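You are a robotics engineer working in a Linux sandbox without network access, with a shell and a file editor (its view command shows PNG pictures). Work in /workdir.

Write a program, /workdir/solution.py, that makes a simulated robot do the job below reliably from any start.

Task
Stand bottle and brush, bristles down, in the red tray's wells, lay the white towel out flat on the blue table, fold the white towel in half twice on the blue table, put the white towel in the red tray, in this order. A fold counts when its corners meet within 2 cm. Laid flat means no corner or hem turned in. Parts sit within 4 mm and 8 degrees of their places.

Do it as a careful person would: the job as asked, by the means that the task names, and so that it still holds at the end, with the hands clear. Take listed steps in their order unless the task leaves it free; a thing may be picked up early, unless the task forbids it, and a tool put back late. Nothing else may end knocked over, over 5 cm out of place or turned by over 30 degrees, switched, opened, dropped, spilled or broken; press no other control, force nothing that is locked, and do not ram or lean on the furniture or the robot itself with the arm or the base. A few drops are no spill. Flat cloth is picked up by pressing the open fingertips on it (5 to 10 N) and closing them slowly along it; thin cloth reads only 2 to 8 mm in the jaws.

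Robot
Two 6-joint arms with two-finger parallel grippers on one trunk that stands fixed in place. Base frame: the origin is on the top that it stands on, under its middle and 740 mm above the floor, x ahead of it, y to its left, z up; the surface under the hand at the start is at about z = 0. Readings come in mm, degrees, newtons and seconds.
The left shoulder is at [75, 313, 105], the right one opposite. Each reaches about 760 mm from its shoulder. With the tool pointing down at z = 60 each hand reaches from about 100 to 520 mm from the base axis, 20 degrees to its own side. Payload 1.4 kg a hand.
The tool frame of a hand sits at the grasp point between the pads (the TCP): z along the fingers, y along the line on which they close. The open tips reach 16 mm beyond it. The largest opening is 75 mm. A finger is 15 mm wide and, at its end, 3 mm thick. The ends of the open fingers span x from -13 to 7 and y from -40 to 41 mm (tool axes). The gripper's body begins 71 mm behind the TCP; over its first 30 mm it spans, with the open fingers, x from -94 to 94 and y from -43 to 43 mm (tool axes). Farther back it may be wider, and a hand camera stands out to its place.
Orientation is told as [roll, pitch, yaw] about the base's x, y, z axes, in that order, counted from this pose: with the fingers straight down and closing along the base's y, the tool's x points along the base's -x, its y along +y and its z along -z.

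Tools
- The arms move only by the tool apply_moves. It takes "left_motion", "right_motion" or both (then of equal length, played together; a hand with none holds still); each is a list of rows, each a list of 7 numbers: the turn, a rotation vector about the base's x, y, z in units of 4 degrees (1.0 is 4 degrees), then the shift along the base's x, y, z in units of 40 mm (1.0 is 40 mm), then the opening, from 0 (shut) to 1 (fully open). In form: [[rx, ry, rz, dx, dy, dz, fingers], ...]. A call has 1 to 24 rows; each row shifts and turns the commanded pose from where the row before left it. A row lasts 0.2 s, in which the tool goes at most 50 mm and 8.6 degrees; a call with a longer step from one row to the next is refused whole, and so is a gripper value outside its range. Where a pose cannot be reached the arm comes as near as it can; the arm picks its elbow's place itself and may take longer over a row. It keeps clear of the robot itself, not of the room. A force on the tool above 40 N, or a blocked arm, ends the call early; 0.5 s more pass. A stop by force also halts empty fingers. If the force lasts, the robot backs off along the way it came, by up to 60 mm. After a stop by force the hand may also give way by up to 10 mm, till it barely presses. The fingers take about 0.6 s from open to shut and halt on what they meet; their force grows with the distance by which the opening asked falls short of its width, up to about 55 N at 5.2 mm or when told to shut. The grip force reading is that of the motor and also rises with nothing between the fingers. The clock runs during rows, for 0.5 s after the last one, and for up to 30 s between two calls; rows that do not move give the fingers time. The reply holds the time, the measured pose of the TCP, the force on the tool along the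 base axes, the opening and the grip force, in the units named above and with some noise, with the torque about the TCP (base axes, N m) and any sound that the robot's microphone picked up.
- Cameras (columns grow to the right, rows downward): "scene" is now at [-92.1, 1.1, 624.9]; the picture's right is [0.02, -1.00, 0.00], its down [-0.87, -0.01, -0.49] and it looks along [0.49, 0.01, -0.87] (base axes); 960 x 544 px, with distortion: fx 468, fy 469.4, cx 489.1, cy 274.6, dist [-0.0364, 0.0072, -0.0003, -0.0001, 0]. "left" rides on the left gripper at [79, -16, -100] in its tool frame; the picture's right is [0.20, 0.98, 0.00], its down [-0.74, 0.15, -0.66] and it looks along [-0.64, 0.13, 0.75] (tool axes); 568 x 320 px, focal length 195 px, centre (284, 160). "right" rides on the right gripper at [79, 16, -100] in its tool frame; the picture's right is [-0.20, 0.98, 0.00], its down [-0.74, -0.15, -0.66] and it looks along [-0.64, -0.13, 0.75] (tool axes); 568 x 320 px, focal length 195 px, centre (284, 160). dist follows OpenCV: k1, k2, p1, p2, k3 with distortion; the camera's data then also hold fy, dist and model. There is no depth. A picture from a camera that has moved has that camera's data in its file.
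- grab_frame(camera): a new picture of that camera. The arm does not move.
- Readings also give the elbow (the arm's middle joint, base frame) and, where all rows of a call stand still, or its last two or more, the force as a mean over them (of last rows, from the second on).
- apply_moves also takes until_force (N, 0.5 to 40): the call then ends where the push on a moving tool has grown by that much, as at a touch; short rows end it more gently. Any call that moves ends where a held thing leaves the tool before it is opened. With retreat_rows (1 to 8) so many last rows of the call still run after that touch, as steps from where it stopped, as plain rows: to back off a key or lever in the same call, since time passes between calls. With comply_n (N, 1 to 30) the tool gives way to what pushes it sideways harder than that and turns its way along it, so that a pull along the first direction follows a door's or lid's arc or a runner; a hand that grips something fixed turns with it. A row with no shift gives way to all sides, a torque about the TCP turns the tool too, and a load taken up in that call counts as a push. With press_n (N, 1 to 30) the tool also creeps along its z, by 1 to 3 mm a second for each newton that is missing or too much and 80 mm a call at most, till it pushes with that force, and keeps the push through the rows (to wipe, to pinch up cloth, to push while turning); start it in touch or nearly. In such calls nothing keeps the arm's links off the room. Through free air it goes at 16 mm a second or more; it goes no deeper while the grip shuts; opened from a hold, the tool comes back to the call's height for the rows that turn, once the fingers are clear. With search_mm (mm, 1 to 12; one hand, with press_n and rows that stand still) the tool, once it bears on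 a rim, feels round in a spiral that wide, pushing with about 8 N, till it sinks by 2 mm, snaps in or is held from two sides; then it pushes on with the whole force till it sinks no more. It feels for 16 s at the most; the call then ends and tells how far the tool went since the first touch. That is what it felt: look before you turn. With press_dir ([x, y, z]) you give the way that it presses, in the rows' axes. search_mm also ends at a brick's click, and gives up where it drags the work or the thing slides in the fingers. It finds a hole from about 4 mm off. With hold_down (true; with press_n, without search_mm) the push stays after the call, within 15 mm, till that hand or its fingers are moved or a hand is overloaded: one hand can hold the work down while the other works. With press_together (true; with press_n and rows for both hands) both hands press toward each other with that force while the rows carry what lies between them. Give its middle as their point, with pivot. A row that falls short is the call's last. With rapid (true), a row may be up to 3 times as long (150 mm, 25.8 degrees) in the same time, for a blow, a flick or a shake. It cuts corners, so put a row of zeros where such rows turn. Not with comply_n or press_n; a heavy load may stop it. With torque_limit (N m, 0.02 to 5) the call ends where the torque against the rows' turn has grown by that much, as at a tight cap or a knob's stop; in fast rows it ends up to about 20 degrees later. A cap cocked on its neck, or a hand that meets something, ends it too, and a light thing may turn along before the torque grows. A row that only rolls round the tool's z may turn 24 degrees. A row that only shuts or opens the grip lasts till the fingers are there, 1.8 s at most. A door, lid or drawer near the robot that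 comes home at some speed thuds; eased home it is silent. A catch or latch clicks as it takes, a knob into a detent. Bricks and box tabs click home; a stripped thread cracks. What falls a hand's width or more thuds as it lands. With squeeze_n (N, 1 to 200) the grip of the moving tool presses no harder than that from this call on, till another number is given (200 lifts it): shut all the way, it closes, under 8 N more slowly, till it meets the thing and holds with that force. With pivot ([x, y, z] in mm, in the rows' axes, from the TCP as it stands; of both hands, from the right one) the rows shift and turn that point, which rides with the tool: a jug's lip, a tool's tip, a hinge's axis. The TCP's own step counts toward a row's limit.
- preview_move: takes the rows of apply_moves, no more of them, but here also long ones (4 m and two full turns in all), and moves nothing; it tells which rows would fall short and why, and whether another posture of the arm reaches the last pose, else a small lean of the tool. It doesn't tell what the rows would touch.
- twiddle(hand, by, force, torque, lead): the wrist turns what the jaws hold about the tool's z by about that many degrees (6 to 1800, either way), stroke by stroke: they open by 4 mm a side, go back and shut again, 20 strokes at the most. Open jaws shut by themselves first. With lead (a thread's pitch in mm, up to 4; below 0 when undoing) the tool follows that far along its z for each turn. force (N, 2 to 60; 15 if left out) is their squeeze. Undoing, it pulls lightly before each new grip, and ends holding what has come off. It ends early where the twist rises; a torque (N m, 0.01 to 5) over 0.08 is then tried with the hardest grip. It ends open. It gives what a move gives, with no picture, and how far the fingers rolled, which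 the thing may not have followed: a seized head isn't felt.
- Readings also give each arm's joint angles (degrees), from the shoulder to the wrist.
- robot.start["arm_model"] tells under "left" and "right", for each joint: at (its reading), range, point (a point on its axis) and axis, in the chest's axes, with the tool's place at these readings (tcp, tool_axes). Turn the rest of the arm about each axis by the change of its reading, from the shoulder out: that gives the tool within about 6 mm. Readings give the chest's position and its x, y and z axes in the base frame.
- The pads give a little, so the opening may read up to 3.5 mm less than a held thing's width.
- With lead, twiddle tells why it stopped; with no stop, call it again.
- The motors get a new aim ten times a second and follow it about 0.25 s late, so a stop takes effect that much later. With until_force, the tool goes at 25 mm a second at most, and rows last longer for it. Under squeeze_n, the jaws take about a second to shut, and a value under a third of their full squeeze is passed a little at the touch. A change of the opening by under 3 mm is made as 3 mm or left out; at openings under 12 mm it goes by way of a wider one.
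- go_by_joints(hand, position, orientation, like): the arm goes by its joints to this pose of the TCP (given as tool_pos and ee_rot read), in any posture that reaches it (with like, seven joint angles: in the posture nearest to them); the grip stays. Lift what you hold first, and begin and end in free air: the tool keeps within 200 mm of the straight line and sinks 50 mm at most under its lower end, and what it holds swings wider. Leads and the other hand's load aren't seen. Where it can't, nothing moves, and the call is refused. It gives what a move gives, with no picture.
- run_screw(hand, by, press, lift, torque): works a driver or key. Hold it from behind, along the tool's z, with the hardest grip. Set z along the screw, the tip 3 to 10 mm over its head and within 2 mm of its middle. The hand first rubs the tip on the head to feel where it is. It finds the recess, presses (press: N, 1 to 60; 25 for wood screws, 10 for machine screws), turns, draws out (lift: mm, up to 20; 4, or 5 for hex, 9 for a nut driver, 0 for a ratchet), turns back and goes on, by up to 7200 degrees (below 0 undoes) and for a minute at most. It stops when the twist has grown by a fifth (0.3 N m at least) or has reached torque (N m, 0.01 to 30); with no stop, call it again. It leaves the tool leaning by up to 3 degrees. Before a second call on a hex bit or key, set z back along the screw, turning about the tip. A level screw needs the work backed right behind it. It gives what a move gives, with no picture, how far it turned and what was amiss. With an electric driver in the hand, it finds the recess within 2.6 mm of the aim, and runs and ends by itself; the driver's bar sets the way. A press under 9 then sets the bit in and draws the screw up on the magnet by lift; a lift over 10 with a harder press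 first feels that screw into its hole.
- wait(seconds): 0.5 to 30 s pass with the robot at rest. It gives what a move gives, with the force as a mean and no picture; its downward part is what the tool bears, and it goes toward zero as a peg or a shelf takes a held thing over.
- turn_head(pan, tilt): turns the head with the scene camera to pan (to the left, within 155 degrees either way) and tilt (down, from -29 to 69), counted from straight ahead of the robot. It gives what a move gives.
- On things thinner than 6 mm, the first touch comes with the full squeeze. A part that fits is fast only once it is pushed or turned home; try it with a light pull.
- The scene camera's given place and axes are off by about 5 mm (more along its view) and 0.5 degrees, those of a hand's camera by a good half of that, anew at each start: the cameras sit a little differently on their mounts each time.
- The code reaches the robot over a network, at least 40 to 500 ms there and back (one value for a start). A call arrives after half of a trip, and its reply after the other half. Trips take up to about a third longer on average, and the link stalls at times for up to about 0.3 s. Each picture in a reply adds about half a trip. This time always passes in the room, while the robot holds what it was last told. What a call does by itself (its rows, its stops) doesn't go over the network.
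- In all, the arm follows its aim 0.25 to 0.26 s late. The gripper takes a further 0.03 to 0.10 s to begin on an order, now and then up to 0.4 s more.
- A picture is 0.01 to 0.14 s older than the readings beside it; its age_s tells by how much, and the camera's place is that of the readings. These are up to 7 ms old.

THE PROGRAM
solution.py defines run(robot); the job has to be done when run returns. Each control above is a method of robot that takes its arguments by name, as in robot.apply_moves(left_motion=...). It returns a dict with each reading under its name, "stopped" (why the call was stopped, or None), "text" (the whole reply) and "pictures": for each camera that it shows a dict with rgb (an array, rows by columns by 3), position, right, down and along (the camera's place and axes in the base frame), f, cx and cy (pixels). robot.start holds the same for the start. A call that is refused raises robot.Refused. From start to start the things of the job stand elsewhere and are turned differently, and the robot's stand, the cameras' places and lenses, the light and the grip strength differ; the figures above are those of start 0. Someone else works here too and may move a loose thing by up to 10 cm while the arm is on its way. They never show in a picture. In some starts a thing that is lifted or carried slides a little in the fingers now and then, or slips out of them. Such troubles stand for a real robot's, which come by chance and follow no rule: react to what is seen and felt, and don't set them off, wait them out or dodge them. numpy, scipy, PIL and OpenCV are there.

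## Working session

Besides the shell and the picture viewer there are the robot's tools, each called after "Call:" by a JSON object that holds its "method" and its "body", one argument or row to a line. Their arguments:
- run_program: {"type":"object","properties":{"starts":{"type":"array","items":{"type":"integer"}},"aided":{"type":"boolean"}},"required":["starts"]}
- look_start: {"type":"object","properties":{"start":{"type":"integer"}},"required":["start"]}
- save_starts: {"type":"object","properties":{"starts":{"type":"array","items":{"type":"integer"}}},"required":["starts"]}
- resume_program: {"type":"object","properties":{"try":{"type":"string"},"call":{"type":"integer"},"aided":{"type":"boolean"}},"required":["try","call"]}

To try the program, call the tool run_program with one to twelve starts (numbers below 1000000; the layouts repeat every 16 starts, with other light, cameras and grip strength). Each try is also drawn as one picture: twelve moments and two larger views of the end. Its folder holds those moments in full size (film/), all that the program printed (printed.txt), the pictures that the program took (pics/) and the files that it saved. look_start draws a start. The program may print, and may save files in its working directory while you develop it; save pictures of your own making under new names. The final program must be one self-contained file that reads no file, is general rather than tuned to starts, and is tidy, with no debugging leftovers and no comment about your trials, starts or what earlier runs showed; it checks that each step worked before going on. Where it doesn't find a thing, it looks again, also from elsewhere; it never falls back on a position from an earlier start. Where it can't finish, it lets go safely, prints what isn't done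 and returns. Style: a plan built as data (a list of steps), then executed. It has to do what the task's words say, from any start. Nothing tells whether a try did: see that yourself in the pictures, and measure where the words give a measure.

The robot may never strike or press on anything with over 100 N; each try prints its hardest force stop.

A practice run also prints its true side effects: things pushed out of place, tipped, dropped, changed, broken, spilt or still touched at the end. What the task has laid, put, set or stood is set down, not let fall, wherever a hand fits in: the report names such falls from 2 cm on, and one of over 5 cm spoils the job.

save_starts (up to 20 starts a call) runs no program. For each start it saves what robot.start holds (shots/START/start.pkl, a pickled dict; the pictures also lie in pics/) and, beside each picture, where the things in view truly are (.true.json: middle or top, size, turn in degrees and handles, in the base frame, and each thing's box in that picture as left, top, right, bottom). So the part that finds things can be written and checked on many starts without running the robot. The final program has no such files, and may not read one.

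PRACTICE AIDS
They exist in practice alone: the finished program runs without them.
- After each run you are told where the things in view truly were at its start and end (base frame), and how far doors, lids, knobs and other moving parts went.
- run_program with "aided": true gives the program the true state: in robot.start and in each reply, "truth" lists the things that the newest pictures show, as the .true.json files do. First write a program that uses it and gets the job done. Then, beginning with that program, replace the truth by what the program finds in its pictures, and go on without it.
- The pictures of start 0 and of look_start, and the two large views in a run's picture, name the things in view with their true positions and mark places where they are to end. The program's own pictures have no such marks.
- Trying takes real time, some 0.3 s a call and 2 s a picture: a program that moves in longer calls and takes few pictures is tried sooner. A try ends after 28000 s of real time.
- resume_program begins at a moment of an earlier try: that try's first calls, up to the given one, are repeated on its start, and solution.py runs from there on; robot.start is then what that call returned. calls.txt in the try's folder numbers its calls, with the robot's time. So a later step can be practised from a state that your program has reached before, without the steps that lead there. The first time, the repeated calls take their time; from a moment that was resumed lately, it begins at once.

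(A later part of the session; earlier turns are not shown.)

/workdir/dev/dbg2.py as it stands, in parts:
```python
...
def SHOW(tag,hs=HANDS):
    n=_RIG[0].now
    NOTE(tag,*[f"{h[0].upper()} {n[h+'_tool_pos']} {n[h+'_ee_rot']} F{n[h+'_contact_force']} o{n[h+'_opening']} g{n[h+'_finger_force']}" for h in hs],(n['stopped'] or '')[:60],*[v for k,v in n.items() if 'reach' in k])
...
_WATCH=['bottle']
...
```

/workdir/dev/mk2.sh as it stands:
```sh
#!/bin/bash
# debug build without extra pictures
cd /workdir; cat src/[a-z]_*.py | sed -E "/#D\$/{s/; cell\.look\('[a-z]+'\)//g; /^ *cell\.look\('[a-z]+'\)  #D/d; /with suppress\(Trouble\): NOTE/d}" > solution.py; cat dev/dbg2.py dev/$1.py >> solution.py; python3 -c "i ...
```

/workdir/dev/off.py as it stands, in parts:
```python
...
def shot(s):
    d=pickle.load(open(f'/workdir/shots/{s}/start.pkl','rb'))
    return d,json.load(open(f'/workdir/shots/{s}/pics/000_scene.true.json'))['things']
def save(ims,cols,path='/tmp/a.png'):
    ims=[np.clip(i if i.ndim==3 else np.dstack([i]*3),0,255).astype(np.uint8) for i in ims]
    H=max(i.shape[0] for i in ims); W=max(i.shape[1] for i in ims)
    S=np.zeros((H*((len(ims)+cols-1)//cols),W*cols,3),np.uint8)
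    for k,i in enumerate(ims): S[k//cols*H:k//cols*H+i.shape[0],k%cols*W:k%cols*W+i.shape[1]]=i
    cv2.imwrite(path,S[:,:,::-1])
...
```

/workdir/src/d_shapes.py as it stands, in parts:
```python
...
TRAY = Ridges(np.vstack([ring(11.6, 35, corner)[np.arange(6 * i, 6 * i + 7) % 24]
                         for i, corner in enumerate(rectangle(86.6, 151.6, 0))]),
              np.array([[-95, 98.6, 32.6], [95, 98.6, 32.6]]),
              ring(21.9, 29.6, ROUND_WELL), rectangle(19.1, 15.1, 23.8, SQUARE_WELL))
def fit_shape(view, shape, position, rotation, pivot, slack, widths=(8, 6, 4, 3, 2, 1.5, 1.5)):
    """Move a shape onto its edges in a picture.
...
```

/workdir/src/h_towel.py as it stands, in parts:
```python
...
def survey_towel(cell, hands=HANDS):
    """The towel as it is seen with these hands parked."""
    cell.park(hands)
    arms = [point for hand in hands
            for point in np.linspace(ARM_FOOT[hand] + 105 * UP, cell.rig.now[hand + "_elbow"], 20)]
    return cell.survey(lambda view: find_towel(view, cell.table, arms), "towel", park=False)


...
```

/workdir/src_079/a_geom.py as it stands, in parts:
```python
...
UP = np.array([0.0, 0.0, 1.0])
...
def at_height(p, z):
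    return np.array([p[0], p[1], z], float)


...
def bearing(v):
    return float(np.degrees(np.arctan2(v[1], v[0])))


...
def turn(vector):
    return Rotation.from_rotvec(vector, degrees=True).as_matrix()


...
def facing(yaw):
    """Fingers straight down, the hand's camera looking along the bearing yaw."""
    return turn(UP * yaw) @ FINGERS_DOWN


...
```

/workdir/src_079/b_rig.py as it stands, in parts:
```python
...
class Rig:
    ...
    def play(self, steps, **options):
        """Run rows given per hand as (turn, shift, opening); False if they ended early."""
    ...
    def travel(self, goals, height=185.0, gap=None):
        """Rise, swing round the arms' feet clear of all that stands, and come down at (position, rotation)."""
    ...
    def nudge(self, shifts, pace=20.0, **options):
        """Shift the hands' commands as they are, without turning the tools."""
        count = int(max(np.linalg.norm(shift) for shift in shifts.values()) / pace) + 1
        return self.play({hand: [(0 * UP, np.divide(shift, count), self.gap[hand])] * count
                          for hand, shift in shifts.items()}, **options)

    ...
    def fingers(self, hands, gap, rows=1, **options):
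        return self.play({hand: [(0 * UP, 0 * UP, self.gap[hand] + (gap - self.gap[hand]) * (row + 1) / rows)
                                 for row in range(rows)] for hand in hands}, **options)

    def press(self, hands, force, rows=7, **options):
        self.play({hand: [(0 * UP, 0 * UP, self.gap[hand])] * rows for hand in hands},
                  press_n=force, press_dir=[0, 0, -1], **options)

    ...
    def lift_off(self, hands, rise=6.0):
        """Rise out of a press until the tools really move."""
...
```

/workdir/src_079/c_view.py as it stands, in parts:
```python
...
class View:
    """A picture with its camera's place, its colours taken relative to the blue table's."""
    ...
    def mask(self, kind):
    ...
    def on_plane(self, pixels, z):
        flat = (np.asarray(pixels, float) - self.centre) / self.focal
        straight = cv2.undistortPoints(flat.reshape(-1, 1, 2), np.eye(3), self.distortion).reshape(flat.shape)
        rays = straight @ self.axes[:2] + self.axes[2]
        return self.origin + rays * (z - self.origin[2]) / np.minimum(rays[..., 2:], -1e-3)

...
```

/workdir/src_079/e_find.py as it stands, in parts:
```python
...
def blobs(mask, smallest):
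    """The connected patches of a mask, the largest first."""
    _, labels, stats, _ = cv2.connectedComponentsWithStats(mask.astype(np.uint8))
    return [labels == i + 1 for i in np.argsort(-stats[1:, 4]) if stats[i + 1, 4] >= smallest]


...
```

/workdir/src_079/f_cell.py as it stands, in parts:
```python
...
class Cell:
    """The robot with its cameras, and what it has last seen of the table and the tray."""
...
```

```bash
cd /workdir && python3 - <<'P'
exec(open('dev/off.py').read())
ds=sorted(glob.glob('shots/*/start.pkl'),key=lambda p:int(p.split('/')[1]))
from multiprocessing import Pool
def one(p):
    s=int(p.split('/')[1]); d,t=shot(s); v=View(d['pictures']['scene'])
    c=[q for q in t if 'blue table' in q['name']][0]; y=c.get('top',c.get('centre'))[1]
    fits=[]
    for patch in blobs(v.mask("red"), 1500)[:1]:
        outline = v.on_plane(np.argwhere(patch)[::3, ::-1], 22)[:, :2]
        middle, sides, angle = cv2.minAreaRect(outline.astype(np.float32)); middle = at_height(middle, 0)
        for yaw in angle + 90 * (sides[0] > sides[1]) + np.array([0, 180]):
            fits.append(fit_shape(v, TRAY, middle, turn(UP * yaw), middle, [0.3, 0.3, 3, 12, 12, 1],(10, 8, 6, 4, 3, 2, 1.5, 1.5)))
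    b=max(fits,key=lambda f:f[2])
    return s,[round(f[2],2) for f in fits],(b[0]-[265,y+190,0])[:2],round(bearing(b[1][:,0]))
with Pool(2) as P:
    R=P.map(one,ds)
R.sort(key=lambda r:max(r[1]))
for r in R[:8]: print(r)
print(min(abs(r[1][0]-r[1][1]) for r in R), max(abs(r[3]) for r in R))
ims=[cv2.imread(f'runs/080_start179/{n}.png')[:,:,::-1] for n in ('059_right',)]
a=cv2.imread('runs/080_start179/060_scene.png')[:,:,::-1]; b=cv2.imread('runs/080_start179/057_scene.png')[:,:,::-1]
save([cv2.resize(ims[0],None,fx=1.3,fy=1.3),cv2.resize(a[180:420,560:900],None,fx=2,fy=2),cv2.resize(cv2.imread('runs/080_start179/055_right.png')[:,:,::-1],None,fx=1.3,fy=1.3),cv2.resize(cv2.imread('runs/080_start179/052_scene.png')[180:420,480:900,::-1],None,fx=1.7,fy=1.7)],2)
P
```

```text
(111, [0.29, 0.41], array([-0.7, -8.2]), -1)
(15, [0.3, 0.44], array([-3.1,  3.4]), 0)
(127, [0.45, 0.31], array([1.1, 3.1]), 0)
(110, [0.29, 0.61], array([-6.8, -4.6]), 0)
(113, [0.69, 0.37], array([ 4.6, 14.4]), 0)
(121, [0.73, 0.45], array([-1.1, -2.5]), 0)
(131, [0.4, 0.73], array([ 4. , -4.6]), 0)
(5, [0.42, 0.77], array([1. , 3.4]), 0)
0.12 1
```

View /tmp/a.png

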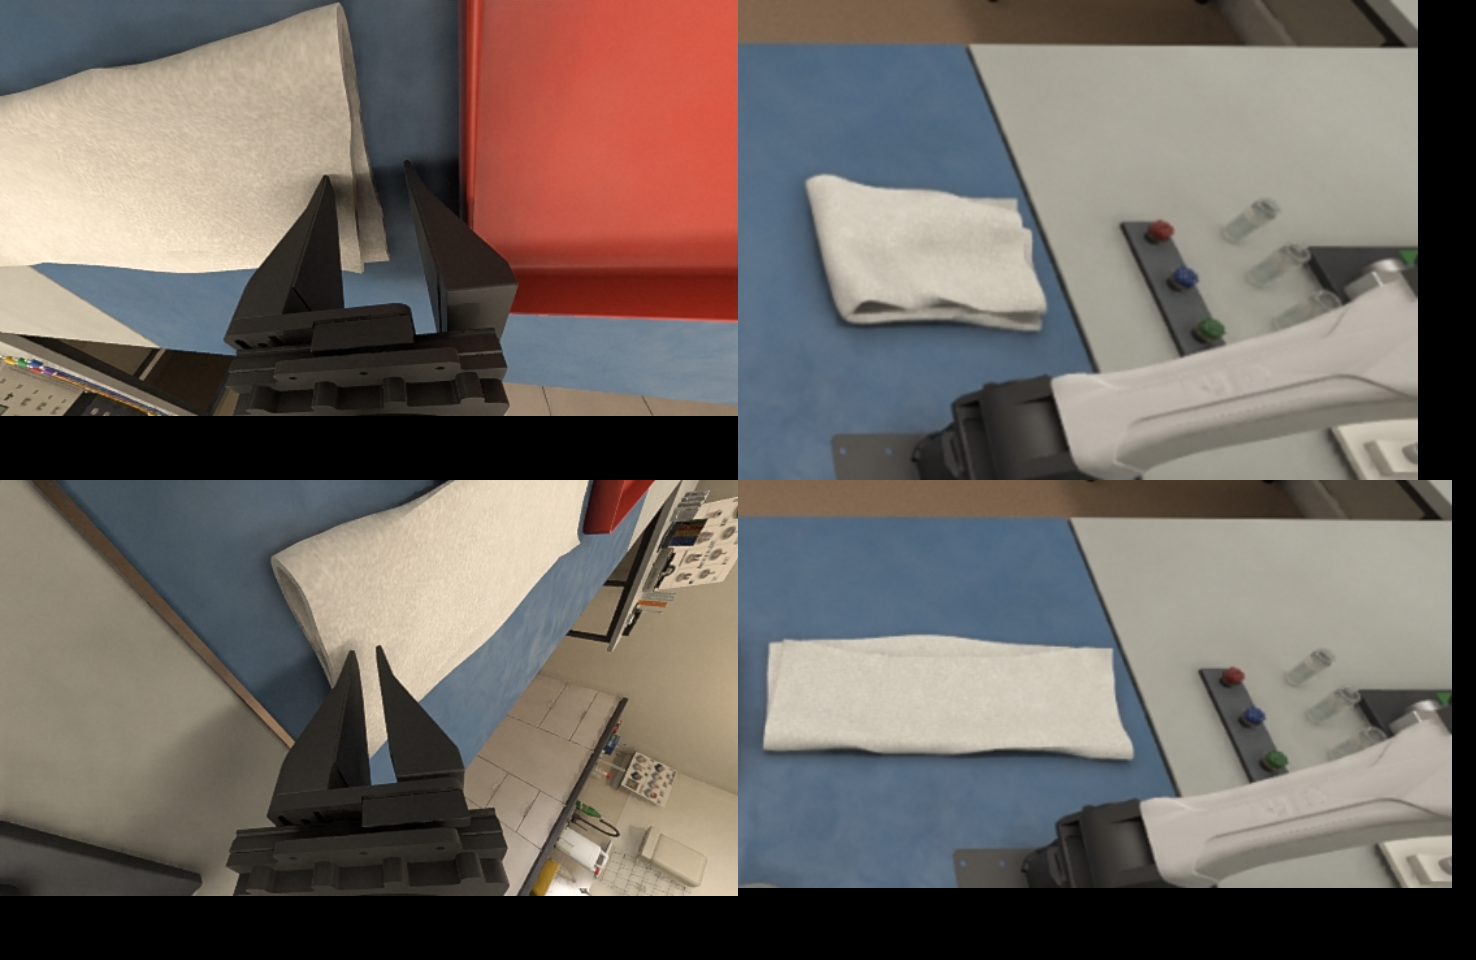

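```bash
cd /workdir && for d in runs/07[5-9]_* runs/080_*; do [ -f $d/notes.txt ] && echo "$(basename $d) $(grep -E ' pinched ' $d/notes.txt | sed -E 's/.* ([LR]) .* (o[0-9.]+) (g[0-9.]+).*/\1 \2 \3/' | tr '\n' '|')"; done | tail -50
```

```text
075_start145 
076_start145 
077_start145 
078_start145 
079_start164 R o2.5 g47.2|L o6.4 g21.7|L o2.2 g50.2|R o2.1 g19.0|R o6.0 g6.1|
079_start165 R o3.0 g59.9|L o4.0 g59.9|L o2.3 g60.3|R o1.0 g59.5|R o2.3 g60.6|R o4.0 g59.6|
079_start166 R o2.4 g53.8|L o8.4 g17.0|L o2.6 g37.4|R o2.4 g53.3|R o4.3 g48.6|
079_start167 R o2.7 g50.0|L o2.4 g54.0|L o2.4 g42.3|R o2.4 g53.4|R o6.1 g6.6|
079_start168 R o2.4 g55.1|L o4.4 g54.5|L o4.4 g54.9|R o3.7 g55.1|L o2.4 g48.1|R o2.4 g36.7|R o4.2 g55.4|
079_start169 R o2.4 g56.1|L o6.9 g7.2|L o2.4 g48.2|R o2.4 g56.5|R o6.8 g5.5|
079_start170 R o6.2 g16.7|L o7.2 g17.0|L o2.2 g53.8|R o0.0 g39.2|R o2.4 g47.1|R o4.0 g53.8|
079_start171 R o2.4 g46.7|L o7.7 g6.4|L o2.2 g52.5|R o2.4 g59.6|R o4.0 g59.4|
079_start172 R o7.3 g8.9|L o3.8 g50.0|L o2.4 g51.9|R o1.8 g51.8|R o4.2 g52.5|
079_start173 R o2.4 g53.4|L o3.8 g53.6|L o2.4 g46.6|R o0.0 g9.1|R o2.4 g52.5|R o4.1 g53.2|
079_start174 R o3.7 g58.9|L o7.0 g12.6|L o2.2 g42.9|R o2.6 g58.9|R o6.7 g6.6|
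079_start175 R o2.7 g25.9|L o6.5 g22.9|L o2.7 g24.6|R o2.4 g41.0|L o2.4 g44.3|R o2.4 g51.8|R o3.4 g43.6|
080_start177 R o2.3 g58.1|L o5.1 g36.6|L o2.3 g58.5|R o2.3 g57.6|R o4.3 g57.4|
080_start178 
080_start179 R o4.6 g57.1|L o5.1 g9.4|L o2.3 g57.5|R o2.1 g57.1|R o4.4 g20.2|
080_start181 R o2.2 g60.0|L o5.3 g8.1|L o1.9 g37.9|R o2.2 g59.6|L o2.2 g60.1|R o2.5 g59.8|L o2.5 g40.5|R o2.5 g45.9|R o4.3 g55.3|
080_start182 R o2.5 g46.8|L o4.1 g11.7|L o2.3 g54.4|R o1.4 g38.8|R o4.1 g54.1|
080_start184 R o2.7 g54.8|L o7.5 g17.8|L o2.1 g55.2|R o2.4 g52.9|R o4.2 g54.7|
080_start185 R o2.5 g39.3|L o2.5 g56.3|L o2.2 g44.7|R o2.5 g42.8|R o3.9 g54.9|
080_start186 R o5.1 g39.2|L o6.1 g10.0|L o2.4 g51.8|R o2.4 g48.4|R o4.1 g48.8|
080_start187 R o2.4 g59.5|L o4.5 g60.1|L o1.8 g36.5|R o2.6 g53.6|L o2.4 g46.2|R o2.6 g51.6|R o3.8 g60.1|
080_start189 R o2.7 g41.9|L o4.8 g53.0|L o2.4 g53.3|R o2.4 g53.0|R o4.2 g52.9|
080_start190 R o3.5 g58.4|L o6.7 g20.3|L o2.3 g44.3|R o2.0 g35.9|L o2.3 g57.9|R o2.6 g27.1|R o4.3 g58.6|
080_start191 R o2.3 g51.5|L o4.7 g52.1|L o2.3 g45.4|R o2.3 g40.2|R o3.9 g38.3|
```

```bash
cd /workdir && cat dev/dbg2.py; awk '$1>378 && $1<406' runs/080_start179/trace.txt | cut -c1-220
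```

```text
# ---- development hooks
import pickle as _pk, builtins as _bi
np.set_printoptions(suppress=True, precision=1, linewidth=200)
_LOG=[]; _F=[None]; _RIG=[None]
def NOTE(*a):
    if _F[0] is None: _F[0]=open('notes.txt','w')
    _bi.print(f"{_RIG[0].now['clock']:6.1f}",*a,file=_F[0],flush=True)
def SHOW(tag,hs=HANDS):
    n=_RIG[0].now
    NOTE(tag,*[f"{h[0].upper()} {n[h+'_tool_pos']} {n[h+'_ee_rot']} F{n[h+'_contact_force']} o{n[h+'_opening']} g{n[h+'_finger_force']}" for h in hs],(n['stopped'] or '')[:60],*[v for k,v in n.items() if 'reach' in k])
def _look(self,camera):
    r=self.robot.grab_frame(camera=camera); p=r['pictures'][camera]
    t=r.get('truth'); t=t if isinstance(t,list) or t is None else t['things']
    tag=f'{len(_LOG):03d}'
    cv2.imwrite(f'{tag}_{camera}.png',p['rgb'][:,:,::-1])
    q={k:v for k,v in p.items() if k!='rgb'}
    if camera in HANDS: q['position']=np.array(q['position'])+self.rig.rotation(camera) @ self.camera_offsets[camera]
    _LOG.append((tag,camera,q,{k:v for k,v in self.rig.now.items() if k not in('pictures','text')},t))
    _pk.dump(_LOG,open('log.pkl','wb'))
    self.truth=t; o=''
    for x in t or []:
        if 'towel' in x['name'] and _WATCH[0]=='towel': o+=f" {np.array(x['own_corners']).astype(int).tolist()} top {x['top_z']} open {x['lies_open']}"
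        elif _WATCH[0] in x['name']: o+=f" {x['centre']} yaw {x.get('yaw')} tilt {x.get('tilt')}"
    NOTE('look',tag,camera,o)
    return View(dict(q,rgb=p['rgb']))
_WATCH=['bottle']
Cell.look=_look
_init=Rig.__init__
VAR=[0]
def _init2(self,robot): _init(self,robot); _RIG[0]=self; VAR[0]=int(np.asarray(robot.start['pictures']['scene']['rgb'],np.int64).sum()%997 if 'scene' in robot.start.get('pictures',{}) else 0)
Rig.__init__=_init2
_play=Rig.play
def _play2(self,steps,**k):
    ok=_play(self,steps,**k)
    if not ok: SHOW('CUT',list(steps))
    return ok
Rig.play=_play2
def _truth_line(r):
    t=r.get('truth'); t=t if isinstance(t,list) or t is None else t['things']; o=''
    for x in t or []:
        if 'towel' in x['name'] and _WATCH[0]=='towel': o+=f" {np.array(x['own_corners']).astype(int).tolist()} top {x['top_z']}"
        elif _WATCH[0] in x['name']: o+=f" {x['centre']} yaw {x.get('yaw')} tilt {x.get('tilt')}"
        if x['name']=='red tray' and 'centre' in x: o+=f" tray {x['centre'][:2]}"
    return o
_T=[None]
def _play3(self,steps,**k):
    ok=_play2(self,steps,**k); n=self.now
    if _T[0] is None: _T[0]=open('trace.txt','w')
    _bi.print(f"{n['clock']:6.1f}",*[f"{h[0].upper()} {n[h+'_tool_pos']} {n[h+'_ee_rot']} o{n[h+'_opening']}" for h in steps],'rows',len(next(iter(steps.values()))),k or '',_truth_line(n),file=_T[0],flush=True)
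    return ok
Rig.play=_play3
 379.1 R [274.2, -6.7, 52.9] [-8.7, 0.0, -1.4] o41.9 rows 11   [[330, -437, 19], [337, -434, 3], [349, -13, 3], [347, -31, 18]] top 19.0 tray [265.0, 200.0]
 380.3 R [274.3, -7.5, 49.5] [-9.4, -0.1, -3.0] o41.9 rows 1   [[330, -437, 19], [337, -434, 3], [349, -13, 3], [347, -31, 18]] top 19.0 tray [265.0, 200.0]
 381.1 R [274.0, -8.5, 50.9] [-9.6, 0.0, -3.1] o41.9 rows 1   [[330, -437, 19], [337, -434, 3], [349, -13, 3], [347, -31, 18]] top 19.0 tray [265.0, 200.0]
 382.0 R [275.5, -7.5, 54.4] [-9.5, -0.1, -3.1] o41.9 rows 1   [[330, -437, 19], [337, -434, 3], [349, -13, 3], [347, -31, 18]] top 19.0 tray [265.0, 200.0]
 383.8 R [278.1, -5.1, 28.8] [-9.1, -0.4, -3.2] o41.9 rows 6 {'until_force': 12}  [[330, -437, 19], [337, -434, 3], [349, -13, 3], [347, -31, 18]] top 19.0 tray [265.0, 200.0]
 385.8 R [278.4, -4.8, 18.2] [-9.0, -0.4, -3.2] o41.9 rows 7 {'press_n': 5, 'press_dir': [0, 0, -1]}  [[330, -437, 19], [337, -434, 3], [349, -13, 3], [347, -31, 18]] top 19.0 tray [265.0, 200.0]
 388.6 R [272.0, -19.9, 22.8] [-8.1, 1.2, -3.5] o4.4 rows 10 {'press_n': 5, 'press_dir': [0, 0, -1], 'squeeze_n': 200}  [[334, -431, 19], [341, -427, 3], [337, -13, 27], [337, -25, 30]] top 30.0 tray [265.0, 200.0]
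 389.4 R [272.0, -19.9, 22.8] [-8.1, 1.2, -3.5] o4.4 rows 1   [[334, -431, 19], [341, -427, 3], [337, -13, 28], [337, -25, 30]] top 30.0 tray [265.0, 200.0]
 390.2 R [271.7, -21.7, 24.2] [-8.5, 1.4, -3.6] o4.4 rows 1   [[334, -431, 19], [341, -427, 3], [338, -13, 26], [337, -25, 29]] top 29.0 tray [265.0, 200.0]
 391.0 R [273.5, -26.1, 27.6] [-9.6, 1.0, -3.6] o4.4 rows 1   [[334, -431, 19], [341, -427, 3], [340, -14, 22], [339, -25, 26]] top 26.0 tray [265.0, 200.0]
 391.8 R [274.5, -26.2, 33.4] [-9.9, 1.0, -3.6] o4.4 rows 1   [[334, -431, 19], [341, -427, 3], [342, -15, 22], [341, -26, 27]] top 27.0 tray [265.0, 200.0]
 399.4 R [254.6, -402.2, 73.6] [37.5, -2.5, -7.4] o3.9 rows 32   [[334, -431, 19], [341, -427, 3], [316, -404, 33], [260, -395, 37]] top 72.0
 401.0 R [251.8, -427.3, 35.9] [39.9, 4.3, -7.2] o4.1 rows 5   [[333, -434, 20], [340, -431, 3], [319, -411, 14], [257, -406, 13]] top 43.0
 401.9 R [251.3, -427.7, 36.0] [40.0, 4.3, -7.2] o4.1 rows 1   [[332, -435, 20], [339, -432, 3], [318, -411, 14], [257, -406, 13]] top 43.0
 403.1 R [250.3, -429.7, 35.0] [39.8, 4.7, -7.2] o22.1 rows 2   [[332, -435, 19], [339, -431, 3], [319, -411, 14], [257, -406, 15]] top 42.0
 405.4 R [248.3, -466.1, 101.8] [28.0, -11.8, -6.3] o22.1 rows 8   [[332, -435, 19], [339, -431, 3], [319, -411, 14], [257, -406, 14]] top 42.0
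```

```bash
cd /workdir && cat runs/080_start187/printed.txt | head -20; grep -vE " look | straddle | seat | tray fit|in well|corner (left|right)" runs/080_start187/notes.txt | cut -c1-200 | sed -n '1,200p' | awk '$1>200' | head -70
```

```text
 206.5 flat [415.7 402.2] [228.  301.9] False 0.89
 206.5 STEP flatten_towel
 220.5 still there 0.0
 220.5 hand sees left [292.  -22.1   0. ] [-7.9  2.3  0. ] -2 1.0
 228.7 CUT L [283.3, -32.5, 35.4] [9.5, -1.4, -99.7] F[-0.9, 2.4, 0.3] o42.2 g0.0 stopped in row 5 (left hand): the force on the tool changed 
 231.0 pressed L [284.0, -33.6, 24.8] [9.9, -1.9, -99.7] F[-0.1, 1.9, 3.4] o42.2 g0.1 
 238.0 pinched L [300.2, -33.7, 33.9] [9.9, -1.3, -99.6] F[-2.0, 3.3, -1.3] o1.8 g36.5 
 243.5 hand sees right [ 228.  -432.9    0. ] [1.3 9.  0. ] -2 0.99
 253.1 pressed R [238.1, -405.6, 19.5] [9.2, 0.3, -99.7] F[-1.0, -0.3, 8.4] o42.4 g0.0 
 259.5 pinched R [259.3, -405.3, 24.0] [9.8, 1.5, -99.9] F[-1.8, 0.5, 0.4] o2.6 g53.6 
 273.8 laid L [501.7, -77.3, 42.9] [24.7, -20.2, -94.1] F[-6.4, 4.6, -0.9] o1.8 g36.3 R [510.8, -473.3, 44.9] [4.7, -0.9, -89.4] F[-3.1, 1.8, -0.7] o2.2 g51.8 
 277.9 CHECK lay the towel out flat
 286.4 flat [417.8 418.8] [298. 300.] True 1.011
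 286.4 STEP fold_away
 298.1 still there 0.0
 298.1 hand sees left [228.  -76.2   0. ] [ -3. -17.   0.] 0 0.99
 309.4 pressed L [221.8, -103.9, 28.0] [16.8, 0.5, -90.4] F[1.3, -3.5, 5.8] o31.7 g0.0 
 316.3 pinched L [232.9, -102.3, 36.7] [17.1, 0.0, -90.3] F[-0.9, 4.1, -0.2] o2.4 g46.2 
 321.4 hand sees right [ 228.  -493.5    0. ] [3.2 6.9 0. ] -2 0.84
 327.5 pressed R [230.6, -467.0, 21.6] [17.2, 0.1, -91.6] F[-2.3, -1.5, 6.9] o32.3 g0.4 
 334.3 pinched R [246.3, -463.3, 28.1] [17.7, 1.1, -91.7] F[-1.7, 1.9, -1.5] o2.6 g51.6 
 334.3 held left [ 13.4 -12.4  21.3]
 334.3 held right [19.3 20.2 12.8]
 337.2 pulled L [176.4, -115.3, 35.4] [0.8, 0.2, -90.1] F[1.1, 0.0, 0.9] o2.4 g46.7 R [179.5, -474.0, 33.9] [1.0, -0.1, -92.0] F[-0.8, 2.3, -0.1] o2.4 g49.9 
 357.9 hem 11.5 16.200000000000003 -2.9
 357.9 chase
 367.1 over L [448.0, -119.9, 41.4] [21.7, -21.3, -94.0] F[0.7, -0.4, -0.1] o2.2 g45.6 R [477.9, -489.0, 34.2] [0.3, -0.2, -92.1] F[2.4, -2.1, 1.1] o2.4 g50.5 
 367.1 tips [ 453.3 -128.5   28.6] [ 477.9 -492.1   18.2]
 371.0 CHECK fold the towel in half
 379.8 size [415.  421.2] [128.8 147.7]
 379.8 STEP draw_strip
 392.7 still there 0.0
 399.8 slide L [372.8, -146.6, 34.5] [20.1, -9.9, -121.2] F[1.3, -3.1, 6.4] o16.2 g0.0 R [387.9, -445.4, 22.4] [0.2, -0.4, -45.1] F[0.3, 0.0, 5.4] o15.7 g0.5 
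 403.5 slid L [247.5, -142.7, 35.1] [25.2, -10.9, -121.8] F[2.7, -2.3, 6.4] o15.8 g0.2 R [243.9, -438.2, 21.5] [1.4, -4.8, -45.3] F[4.5, -1.9, 7.9] o15.7 g0.0 
 403.5 ways [-144.    18.8    0. ] [-163.7   18.1    0. ]
 409.5 CHECK draw the folded towel in line with the tray
 419.5 in line [267.3 -75.3   0. ] [ 259.9 -501.1    0. ]
 419.5 STEP fold_across
 428.4 hand sees right [ 206.3 -500.9    0. ] [ 2.3 17.9  0. ] -4 0.79
 441.1 touch R [245.9, -464.1, 31.0] [36.1, 2.1, -9.6] F[-0.2, -0.5, 4.9] o11.5 g0.1 
 441.1 touch margins [ 250.  -455.2   18. ] 66.0 32.0
 447.5 dry 30.0 66.5 [ 248.5 -456.    33.3] [ 262.4 -497.8    0. ] [ 0.1 17.6  0. ]
 453.7 hand sees right [213.7 -72.    0. ] [-4.3 -8.9  0. ] -2 0.99
 458.0 still there 0.0
 458.0 hand sees right [265.8 -86.3   0. ] [ 2.  -0.1  0. ] -2 0.98
 469.6 pressed R [263.0, -89.1, 21.6] [-9.4, -0.2, -2.5] F[1.4, 1.3, 6.4] o41.8 g0.1 
 476.7 pinched R [258.2, -108.0, 31.1] [-9.7, 1.1, -2.8] F[0.2, -0.2, -2.2] o3.8 g60.1 
 476.7 held [ -5.2 -19.    9.4] 79.0 10.0 0 [269.6 -77.    0. ] [-3.9 -9.4  0. ] [265.9 -91.8   5.8]
 484.8 short R [254.8, -464.2, 72.3] [32.1, -6.4, -9.4] F[-1.0, 2.4, -0.2] o3.8 g59.6 
 487.7 over R [254.5, -485.7, 46.6] [33.2, -2.4, -9.7] F[-1.2, 3.0, 1.2] o3.8 g59.8 
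 487.7 tips [ 259.5 -477.7   33.3] [ 258.7 -477.2   33. ]
 492.0 CHECK fold the towel in half again
 496.9 size [205.6 208.8] [145.3 137.2]
 496.9 STEP stow_towel
 509.3 still there 0.0
 524.9 under L [285.7, -306.8, 49.7] [-65.6, -0.7, 0.5] F[-2.0, 8.0, 2.3] o54.1 g0.1 
 532.4 crease L [275.8, -307.3, 43.2] [-62.8, 1.2, -0.1] F[0.7, 0.0, -1.5] o7.7 g52.3 
 540.4 raised L [284.2, 69.3, 147.3] [-31.1, -1.0, -0.2] F[2.6, -2.1, 0.5] o7.4 g51.7 
 544.0 more 8.0
 546.0 more 12.0
 548.1 stowed L [284.8, 205.0, 43.9] [6.3, 0.3, 0.1] F[-0.2, -1.7, 1.5] o7.2 g49.7 
 551.7 CHECK put the towel in the tray
 556.5 in tray [ -66.7 -140.     5. ] [100.4  91.7   5. ]
 556.5 STEP end
```

```bash
cd /workdir && awk '$1>250' runs/080_start187/trace.txt | sed -E 's/rows ([0-9]+) \{[^}]*\}/r\1 P/' | grep -n "tray" | awk '{k=$(NF-1) $NF; if(k!=p) print; p=k}' | cut -c1-260 | head -20
```

```text
1: 250.7 R [238.6, -405.7, 28.7] [9.3, 0.2, -99.7] o42.4 r5 P  [[224, -433, 3], [521, -472, 4], [432, -71, 12], [304, -23, 16]] top 31.0 tray [261.0, 154.0]
```

```bash
cd /workdir && sed -E 's/rows ([0-9]+) \{[^}]*\}/r\1 P/' runs/080_start187/trace.txt | grep -n "tray" | awk '{k=$(NF-1) $NF; if(k!=p) {print last; print; print "--"}; p=k; last=$0}' | cut -c1-230 | head -40; tail -5 runs/080_start187/trace.txt | cut -c1-250; grep -E "STEP|flat|pinched|laid" runs/080_start187/notes.txt | head -14 | cut -c1-200
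```

```text
2:  12.1 L [402.7, 246.5, 146.7] [-0.6, -19.4, -7.8] o75.0 rows 17   [423.0, 241.0, 62.0] yaw -60.0 tilt 0 tray [265.0, 150.0]
--
87: 220.5 L [294.4, -33.6, 47.1] [9.2, -1.9, -97.5] o42.2 rows 1   [[226, -437, 3], [522, -472, 4], [435, -72, 12], [290, -22, 3]] top 31.0 tray [265.0, 150.0]
88: 223.0 L [288.3, -33.7, 49.2] [9.5, -0.6, -99.4] o42.2 rows 1   [[226, -437, 3], [522, -472, 4], [435, -72, 12], [290, -22, 3]] top 31.0 tray [263.0, 152.0]
--
88: 223.0 L [288.3, -33.7, 49.2] [9.5, -0.6, -99.4] o42.2 rows 1   [[226, -437, 3], [522, -472, 4], [435, -72, 12], [290, -22, 3]] top 31.0 tray [263.0, 152.0]
89: 224.2 L [284.2, -30.7, 50.2] [9.3, -0.5, -99.6] o42.2 rows 1   [[226, -437, 3], [522, -472, 4], [435, -72, 12], [290, -22, 3]] top 31.0 tray [261.0, 154.0]
--
 546.0 L [283.1, 198.8, 44.1] [3.0, -0.1, 0.4] o7.2 rows 2   [[346, 35, 8], [338, 28, 12], [343, 26, 17], [342, 31, 24]] top 50.0 tray [261.0, 154.0]
 548.1 L [284.8, 205.0, 43.9] [6.3, 0.3, 0.1] o7.2 rows 2   [[345, 41, 8], [338, 34, 12], [343, 32, 17], [342, 37, 24]] top 49.0 tray [261.0, 154.0]
 549.4 L [284.5, 218.8, 44.0] [10.9, 0.2, -0.2] o36.2 rows 1   [[346, 41, 8], [338, 34, 12], [343, 32, 17], [342, 37, 24]] top 41.0 tray [261.0, 154.0]
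 551.7 L [283.1, 200.8, 128.8] [11.7, 0.6, -0.2] o36.2 rows 7   [[346, 41, 8], [338, 34, 12], [343, 32, 17], [342, 37, 24]] top 41.0 tray [261.0, 154.0]
 556.5 L [48.0, 645.8, 192.4] [0.0, -13.8, 92.6] o36.2 rows 19   [[346, 41, 8], [338, 34, 12], [343, 32, 17], [342, 37, 24]] top 41.0
   0.0 STEP <lambda>
  58.7 STEP <lambda>
 115.2 STEP flatten_towel
 143.4 pinched R [392.7, -116.3, 24.1] [-9.2, 0.9, 22.8] F[-3.0, -2.2, -1.1] o2.4 g59.5 
 178.5 pinched L [246.3, -187.3, 36.8] [-16.8, -4.9, -13.3] F[-1.9, 5.8, -0.5] o4.5 g60.1 
 193.3 laid L [460.4, -84.1, 46.7] [18.9, -17.2, -93.6] F[-4.7, 4.1, -1.6] o4.3 g59.8 R [508.1, -444.6, 45.0] [2.6, -0.3, -90.9] F[-1.4, 1.4, -0.6] o2.4 g60.8 
 197.9 CHECK lay the towel out flat
 206.5 flat [415.7 402.2] [228.  301.9] False 0.89
 206.5 STEP flatten_towel
 238.0 pinched L [300.2, -33.7, 33.9] [9.9, -1.3, -99.6] F[-2.0, 3.3, -1.3] o1.8 g36.5 
 259.5 pinched R [259.3, -405.3, 24.0] [9.8, 1.5, -99.9] F[-1.8, 0.5, 0.4] o2.6 g53.6 
 273.8 laid L [501.7, -77.3, 42.9] [24.7, -20.2, -94.1] F[-6.4, 4.6, -0.9] o1.8 g36.3 R [510.8, -473.3, 44.9] [4.7, -0.9, -89.4] F[-3.1, 1.8, -0.7] o2.2 g51.8 
 277.9 CHECK lay the towel out flat
 286.4 flat [417.8 418.8] [298. 300.] True 1.011
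```

```bash
cd /workdir && cat dev/p4.py; cat > dev/p16.py <<'P'
def run(robot):
    cell=Cell(robot); rig=cell.rig; _WATCH[0]='towel'
    towel=survey_towel(cell)
    mid=towel.outline.mean(0)
    for k,(dx,dy) in enumerate(((0,0),(-30,-40),(30,-30),(0,-70))):
        p=at_height(mid+[dx,dy,0],60)
        rig.travel({'right':(p,facing(0))},gap=46)
        rig.nudge({'right':-25*UP},pace=6,until_force=12); rig.press(['right'],5,rows=10)
        st=(0*UP,0*UP)
        rig.play({'right':[(*st,g) for g in (46,46,37,28,18,9,0,0,0,0)]},press_n=5,press_dir=[0,0,-1],squeeze_n=200)
        SHOW('closed',['right'])
        rig.fingers(['right'],0); SHOW('again',['right'])
        if k%2==0:
            rig.fingers(['right'],0,rows=4,squeeze_n=45); SHOW('sq45',['right'])
            rig.fingers(['right'],0,rows=4,squeeze_n=200); SHOW('sq200',['right'])
        else:
            rig.fingers(['right'],1,rows=1); SHOW('gap1',['right'])
            rig.fingers(['right'],0,rows=1); SHOW('gap0',['right'])
            rig.fingers(['right'],0,rows=4,squeeze_n=100); SHOW('sq100',['right'])
        rig.lift_off(['right']); SHOW('lifted',['right'])
        rig.fingers(['right'],46,rows=2,squeeze_n=200)
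P
bash dev/mk2.sh p16 | tail -1
```

```text
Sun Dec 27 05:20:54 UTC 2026
```

Call:
{"method": "run_program", "body": {
  "starts": [179,167],
  "aided": true
}}

```text
start 179: the program ran to its end; ended at 114 s after 45 calls; force stops 0; side effects: blot towel is still touched; picture: runs/081_start179/film.png
truly, at the start (base frame, mm): green spotter bottle middle [426.0, 75.0, 62.0], turned -162.0 degrees; tamping brush middle [414.0, 279.0, 53.0], turned -138.0 degrees; white towel middle [285.0, -236.0, 9.0], its own corners [[341.0, -310.0, 9.0], [401.0, -22.0, 18.0], [116.0, -173.0, 3.0], [222.0, -443.0, 3.0]], 67% lying open; blue table top [265.0, 10.0, 0.0], turned -90.0 degrees; red tray top [265.0, 168.0, 4.0], turned 90.0 degrees; red tray middle [265.0, 200.0, 18.0], turned 90.0 degrees; red carpet disc middle [291.0, -570.0, 24.0], turned 90.0 degrees; blue carpet disc middle [237.0, -570.0, 24.0], turned 90.0 degrees; disc stand middle [210.0, -570.0, 9.0], turned 90.0 degrees; green carpet disc middle [183.0, -570.0, 24.0], turned 90.0 degrees; collecting vial middle [300.0, -665.0, 28.0], turned 90.0 degrees; yellow carpet disc middle [129.0, -570.0, 24.0], turned 90.0 degrees; collecting vial middle [248.0, -665.0, 28.0], turned 90.0 degrees; collecting vial middle [196.0, -665.0, 28.0], turned 90.0 degrees
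truly, at the end (base frame, mm): green spotter bottle middle [426.0, 75.0, 62.0], turned -162.0 degrees; tamping brush middle [414.0, 279.0, 53.0], turned -138.0 degrees; white towel middle [282.0, -239.0, 9.0], its own corners [[328.0, -310.0, 8.0], [404.0, -38.0, 8.0], [116.0, -173.0, 3.0], [225.0, -441.0, 3.0]], 62% lying open; blue table top [265.0, 10.0, 0.0], turned -90.0 degrees; red tray top [265.0, 168.0, 4.0], turned 90.0 degrees; clear press plate middle [75.0, 830.0, 20.0], turned 90.0 degrees; disc stand middle [210.0, -570.0, 9.0], turned 90.0 degrees; plate board middle [165.0, 830.0, 9.0], turned 90.0 degrees; green carpet disc middle [183.0, -570.0, 24.0], turned 90.0 degrees; yellow carpet disc middle [129.0, -570.0, 24.0], turned 90.0 degrees; collecting vial middle [248.0, -665.0, 28.0], turned 90.0 degrees; collecting vial middle [196.0, -665.0, 28.0], turned 90.0 degrees; collecting vial middle [144.0, -665.0, 28.0], turned 90.0 degrees

start 167: the program ran to its end; ended at 95 s after 45 calls; force stops 0; side effects: blot towel is still touched; picture: runs/081_start167/film.png
truly, at the start (base frame, mm): green spotter bottle middle [450.0, 3.0, 62.0], turned 151.0 degrees; tamping brush middle [516.0, 230.0, 53.0], turned -33.0 degrees; white towel middle [265.0, -324.0, 9.0], its own corners [[280.0, -415.0, 9.0], [468.0, -189.0, 18.0], [146.0, -188.0, 3.0], [112.0, -476.0, 3.0]], 67% lying open; blue table top [265.0, -90.0, 0.0], turned -90.0 degrees; red tray top [265.0, 68.0, 4.0], turned 90.0 degrees; red tray middle [265.0, 100.0, 18.0], turned 90.0 degrees; red carpet disc middle [291.0, -670.0, 24.0], turned 90.0 degrees; blue carpet disc middle [237.0, -670.0, 24.0], turned 90.0 degrees; disc stand middle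 [210.0, -670.0, 9.0], turned 90.0 degrees; green carpet disc middle [183.0, -670.0, 24.0], turned 90.0 degrees
truly, at the end (base frame, mm): green spotter bottle middle [450.0, 3.0, 62.0], turned 151.0 degrees; tamping brush middle [516.0, 230.0, 53.0], turned -33.0 degrees; white towel middle [258.0, -324.0, 9.0], its own corners [[265.0, -401.0, 14.0], [463.0, -199.0, 7.0], [146.0, -189.0, 3.0], [114.0, -476.0, 3.0]], 62% lying open; blue table top [265.0, -90.0, 0.0], turned -90.0 degrees; red tray top [265.0, 68.0, 4.0], turned 90.0 degrees; clear press plate middle [75.0, 730.0, 20.0], turned 90.0 degrees; plate board middle [165.0, 730.0, 9.0], turned 90.0 degrees; clear press plate middle [255.0, 730.0, 20.0], turned 90.0 degrees; red carpet disc middle [291.0, -670.0, 24.0], turned 90.0 degrees; disc stand middle [210.0, -670.0, 9.0], turned 90.0 degrees; yellow carpet disc middle [129.0, -670.0, 24.0], turned 90.0 degrees; collecting vial middle [144.0, -765.0, 28.0], turned 90.0 degrees
```

```bash
cd /workdir && for s in 179 167; do grep -v look runs/081_start$s/notes.txt | sed -E 's/\[[^]]*\] \[[^]]*\] F\[[^]]*\]//' | awk '{printf "%s %s %s | ", $2,$4,$5} /lifted/{print ""}'; done
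```

```text
closed o8.7 g11.0 | again o8.7 g10.3 | sq45 o4.1 g57.0 | sq200 o4.1 g57.2 | lifted o4.1 g56.8 | 
closed o8.1 g5.8 | again o8.1 g6.0 | gap1 o8.1 g4.9 | gap0 o4.8 g49.1 | sq100 o4.8 g49.8 | lifted o4.6 g49.4 | 
closed o7.6 g6.5 | again o7.6 g6.7 | sq45 o4.6 g57.1 | sq200 o4.6 g57.0 | lifted o4.6 g57.0 | 
closed o6.4 g10.5 | again o6.4 g11.4 | gap1 o6.4 g10.8 | gap0 o6.4 g10.3 | sq100 o6.4 g9.5 | lifted o5.8 g6.1 | 
closed o3.7 g43.9 | again o3.7 g44.1 | sq45 o3.7 g44.3 | sq200 o3.7 g43.9 | lifted o3.7 g43.7 | 
closed o7.8 g5.7 | again o7.8 g5.5 | gap1 o7.8 g5.8 | gap0 o7.8 g5.8 | sq100 o7.8 g5.5 | lifted o4.1 g46.3 | 
closed o4.4 g38.1 | again o4.4 g39.0 | sq45 o4.4 g38.5 | sq200 o4.1 g38.9 | lifted o4.1 g38.1 | 
closed o4.4 g43.7 | again o4.4 g43.8 | gap1 o4.4 g43.2 | gap0 o4.4 g43.3 | sq100 o4.4 g43.4 | lifted o4.4 g43.0 | 
```

```bash
cd /workdir && cat > dev/p16.py <<'P'
def run(robot):
    cell=Cell(robot); rig=cell.rig; _WATCH[0]='towel'
    towel=survey_towel(cell)
    mid=towel.outline.mean(0)
    for k,(dx,dy) in enumerate(((0,0),(-30,-40),(30,-30),(0,-70),(20,30),(-40,20),(50,-60),(-20,-90))):
        p=at_height(mid+[dx,dy,0],60)
        rig.travel({'right':(p,facing(0))},gap=46,height=80)
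        rig.nudge({'right':-25*UP},pace=6,until_force=12); rig.press(['right'],5,rows=10)
        st=(0*UP,0*UP)
        rig.play({'right':[(*st,g) for g in (46,46,37,28,18,9,0,0,0,0)]},press_n=5,press_dir=[0,0,-1],squeeze_n=200)
        SHOW('closed',['right'])
        rig.fingers(['right'],0,rows=4); SHOW('again',['right'])
        rig.fingers(['right'],0,rows=1,squeeze_n=45); SHOW('sq45',['right'])
        rig.fingers(['right'],0,rows=3); SHOW('sq45',['right'])
        rig.fingers(['right'],0,rows=1,squeeze_n=200); SHOW('sq200',['right'])
        rig.lift_off(['right']); SHOW('lifted',['right'])
        rig.fingers(['right'],46,rows=2,squeeze_n=200)
P
bash dev/mk2.sh p16 | tail -1
```

```text
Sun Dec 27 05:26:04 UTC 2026
```

Call:
{"method": "run_program", "body": {
  "starts": [179,174]
}}

```text
start 179: the program ran to its end; ended at 165 s after 91 calls; force stops 0; side effects: none; picture: runs/082_start179/film.png
truly, at the start (base frame, mm): green spotter bottle middle [426.0, 75.0, 62.0], turned -162.0 degrees; tamping brush middle [414.0, 279.0, 53.0], turned -138.0 degrees; white towel middle [285.0, -236.0, 9.0], its own corners [[341.0, -310.0, 9.0], [401.0, -22.0, 18.0], [116.0, -173.0, 3.0], [222.0, -443.0, 3.0]], 67% lying open; blue table top [265.0, 10.0, 0.0], turned -90.0 degrees; red tray top [265.0, 168.0, 4.0], turned 90.0 degrees; red tray middle [265.0, 200.0, 18.0], turned 90.0 degrees; red carpet disc middle [291.0, -570.0, 24.0], turned 90.0 degrees; blue carpet disc middle [237.0, -570.0, 24.0], turned 90.0 degrees; disc stand middle [210.0, -570.0, 9.0], turned 90.0 degrees; green carpet disc middle [183.0, -570.0, 24.0], turned 90.0 degrees; collecting vial middle [300.0, -665.0, 28.0], turned 90.0 degrees; yellow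 carpet disc middle [129.0, -570.0, 24.0], turned 90.0 degrees; collecting vial middle [248.0, -665.0, 28.0], turned 90.0 degrees; collecting vial middle [196.0, -665.0, 28.0], turned 90.0 degrees
truly, at the end (base frame, mm): green spotter bottle middle [426.0, 75.0, 62.0], turned -162.0 degrees; tamping brush middle [414.0, 279.0, 53.0], turned -138.0 degrees; white towel middle [280.0, -248.0, 9.0], its own corners [[325.0, -323.0, 9.0], [403.0, -52.0, 7.0], [116.0, -173.0, 3.0], [225.0, -441.0, 3.0]], 61% lying open; blue table top [265.0, 10.0, 0.0], turned -90.0 degrees; red tray top [265.0, 168.0, 4.0], turned 90.0 degrees; red carpet disc middle [291.0, -570.0, 24.0], turned 90.0 degrees; clear press plate middle [75.0, 830.0, 20.0], turned 90.0 degrees; disc stand middle [210.0, -570.0, 9.0], turned 90.0 degrees; green carpet disc middle [183.0, -570.0, 24.0], turned 90.0 degrees; plate board middle [165.0, 830.0, 9.0], turned 90.0 degrees; yellow carpet disc middle [129.0, -570.0, 24.0], turned 90.0 degrees; collecting vial middle [196.0, -665.0, 28.0], turned 90.0 degrees; collecting vial middle [144.0, -665.0, 28.0], turned 90.0 degrees

start 174: the program ran to its end; ended at 152 s after 91 calls; force stops 0; side effects: none; picture: runs/082_start174/film.png
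truly, at the start (base frame, mm): green spotter bottle middle [414.0, 442.0, 62.0], turned -119.0 degrees; tamping brush middle [508.0, 315.0, 53.0], turned 20.0 degrees; white towel middle [238.0, -129.0, 9.0], its own corners [[279.0, -212.0, 9.0], [391.0, 60.0, 18.0], [83.0, -36.0, 3.0], [138.0, -321.0, 3.0]], 67% lying open; blue table top [265.0, 60.0, 0.0], turned -90.0 degrees; red tray top [265.0, 218.0, 4.0], turned 90.0 degrees; red carpet disc middle [291.0, -520.0, 24.0], turned 90.0 degrees; red tray middle [265.0, 250.0, 18.0], turned 90.0 degrees; blue carpet disc middle [237.0, -520.0, 24.0], turned 90.0 degrees; disc stand middle [210.0, -520.0, 9.0], turned 90.0 degrees; green carpet disc middle [183.0, -520.0, 24.0], turned 90.0 degrees; collecting vial middle [300.0, -615.0, 28.0], turned 90.0 degrees; yellow carpet disc middle [129.0, -520.0, 24.0], turned 90.0 degrees; collecting vial middle [248.0, -615.0, 28.0], turned 90.0 degrees; clear press plate middle [165.0, 880.0, 20.0], turned 90.0 degrees; clear press plate middle [255.0, 880.0, 20.0], turned 90.0 degrees; plate board middle [165.0, 880.0, 9.0], turned 90.0 degrees
truly, at the end (base frame, mm): green spotter bottle middle [414.0, 442.0, 62.0], turned -119.0 degrees; tamping brush middle [508.0, 315.0, 53.0], turned 20.0 degrees; white towel middle [234.0, -132.0, 9.0], its own corners [[268.0, -210.0, 11.0], [384.0, 47.0, 8.0], [83.0, -36.0, 3.0], [144.0, -319.0, 3.0]], 62% lying open; blue table top [265.0, 60.0, 0.0], turned -90.0 degrees; red tray top [265.0, 218.0, 4.0], turned 90.0 degrees; clear press plate middle [75.0, 880.0, 20.0], turned 90.0 degrees; blue carpet disc middle [237.0, -520.0, 24.0], turned 90.0 degrees; disc stand middle [210.0, -520.0, 9.0], turned 90.0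 degrees; red carpet disc middle [291.0, -520.0, 24.0], turned 90.0 degrees; plate board middle [165.0, 880.0, 9.0], turned 90.0 degrees; clear press plate middle [255.0, 880.0, 20.0], turned 90.0 degrees; collecting vial middle [300.0, -615.0, 28.0], turned 90.0 degrees
```

```bash
cd /workdir && for s in 179 174; do grep -v look runs/082_start$s/notes.txt | sed -E 's/\[[^]]*\] \[[^]]*\] F\[[^]]*\]//' | awk '{printf "%s %s %s | ", $2,$4,$5} /lifted/{print ""}'; done
```

```text
closed o4.6 g49.5 | again o4.6 g49.4 | sq45 o4.6 g49.3 | sq45 o4.6 g49.9 | sq200 o4.6 g49.8 | lifted o4.6 g49.0 | 
closed o7.1 g8.7 | again o7.1 g8.7 | sq45 o4.8 g56.8 | sq45 o4.8 g57.4 | sq200 o4.8 g56.7 | lifted o4.8 g56.9 | 
closed o7.8 g6.0 | again o7.8 g6.4 | sq45 o4.6 g57.0 | sq45 o4.6 g57.1 | sq200 o4.6 g56.6 | lifted o4.6 g57.0 | 
closed o8.1 g11.0 | again o8.1 g10.5 | sq45 o3.9 g56.3 | sq45 o3.9 g56.3 | sq200 o3.9 g56.9 | lifted o3.9 g55.6 | 
closed o4.1 g53.6 | again o4.1 g53.8 | sq45 o4.1 g53.2 | sq45 o4.1 g53.1 | sq200 o4.1 g53.3 | lifted o4.1 g53.4 | 
closed o4.4 g49.8 | again o4.4 g50.3 | sq45 o4.4 g50.0 | sq45 o4.4 g49.6 | sq200 o4.4 g50.6 | lifted o4.4 g49.9 | 
closed o8.5 g40.3 | again o8.5 g40.4 | sq45 o8.3 g42.6 | sq45 o8.3 g42.4 | sq200 o8.3 g42.3 | lifted o8.3 g42.0 | 
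closed o5.3 g48.3 | again o5.3 g48.3 | sq45 o5.3 g48.4 | sq45 o5.3 g48.7 | sq200 o5.3 g48.9 | lifted o5.3 g48.3 | 
closed o4.1 g50.5 | again o4.1 g50.6 | sq45 o4.1 g50.9 | sq45 o4.1 g50.1 | sq200 o4.1 g50.3 | lifted o4.1 g50.2 | 
closed o4.1 g54.3 | again o4.1 g54.6 | sq45 o4.1 g54.5 | sq45 o4.1 g53.7 | sq200 o4.1 g54.6 | lifted o4.1 g53.8 | 
closed o4.8 g59.3 | again o4.8 g58.3 | sq45 o4.8 g58.5 | sq45 o4.8 g58.5 | sq200 o4.8 g58.7 | lifted o4.8 g59.4 | 
closed o4.1 g58.4 | again o4.1 g58.3 | sq45 o4.1 g58.2 | sq45 o4.1 g58.2 | sq200 o4.1 g58.8 | lifted o4.1 g57.8 | 
closed o4.1 g55.1 | again o4.1 g55.2 | sq45 o4.1 g54.8 | sq45 o4.1 g55.0 | sq200 o4.1 g54.9 | lifted o4.1 g54.9 | 
closed o4.8 g38.6 | again o4.8 g37.5 | sq45 o4.8 g37.6 | sq45 o4.8 g38.1 | sq200 o4.8 g37.9 | lifted o4.8 g37.9 | 
closed o8.9 g13.4 | again o8.9 g13.7 | sq45 o7.0 g47.0 | sq45 o7.0 g48.2 | sq200 o7.0 g47.3 | lifted o6.7 g47.2 | 
closed o4.4 g51.7 | again o4.4 g52.2 | sq45 o4.4 g52.0 | sq45 o4.4 g52.2 | sq200 o4.4 g52.0 | lifted o4.4 g51.3 | 
```

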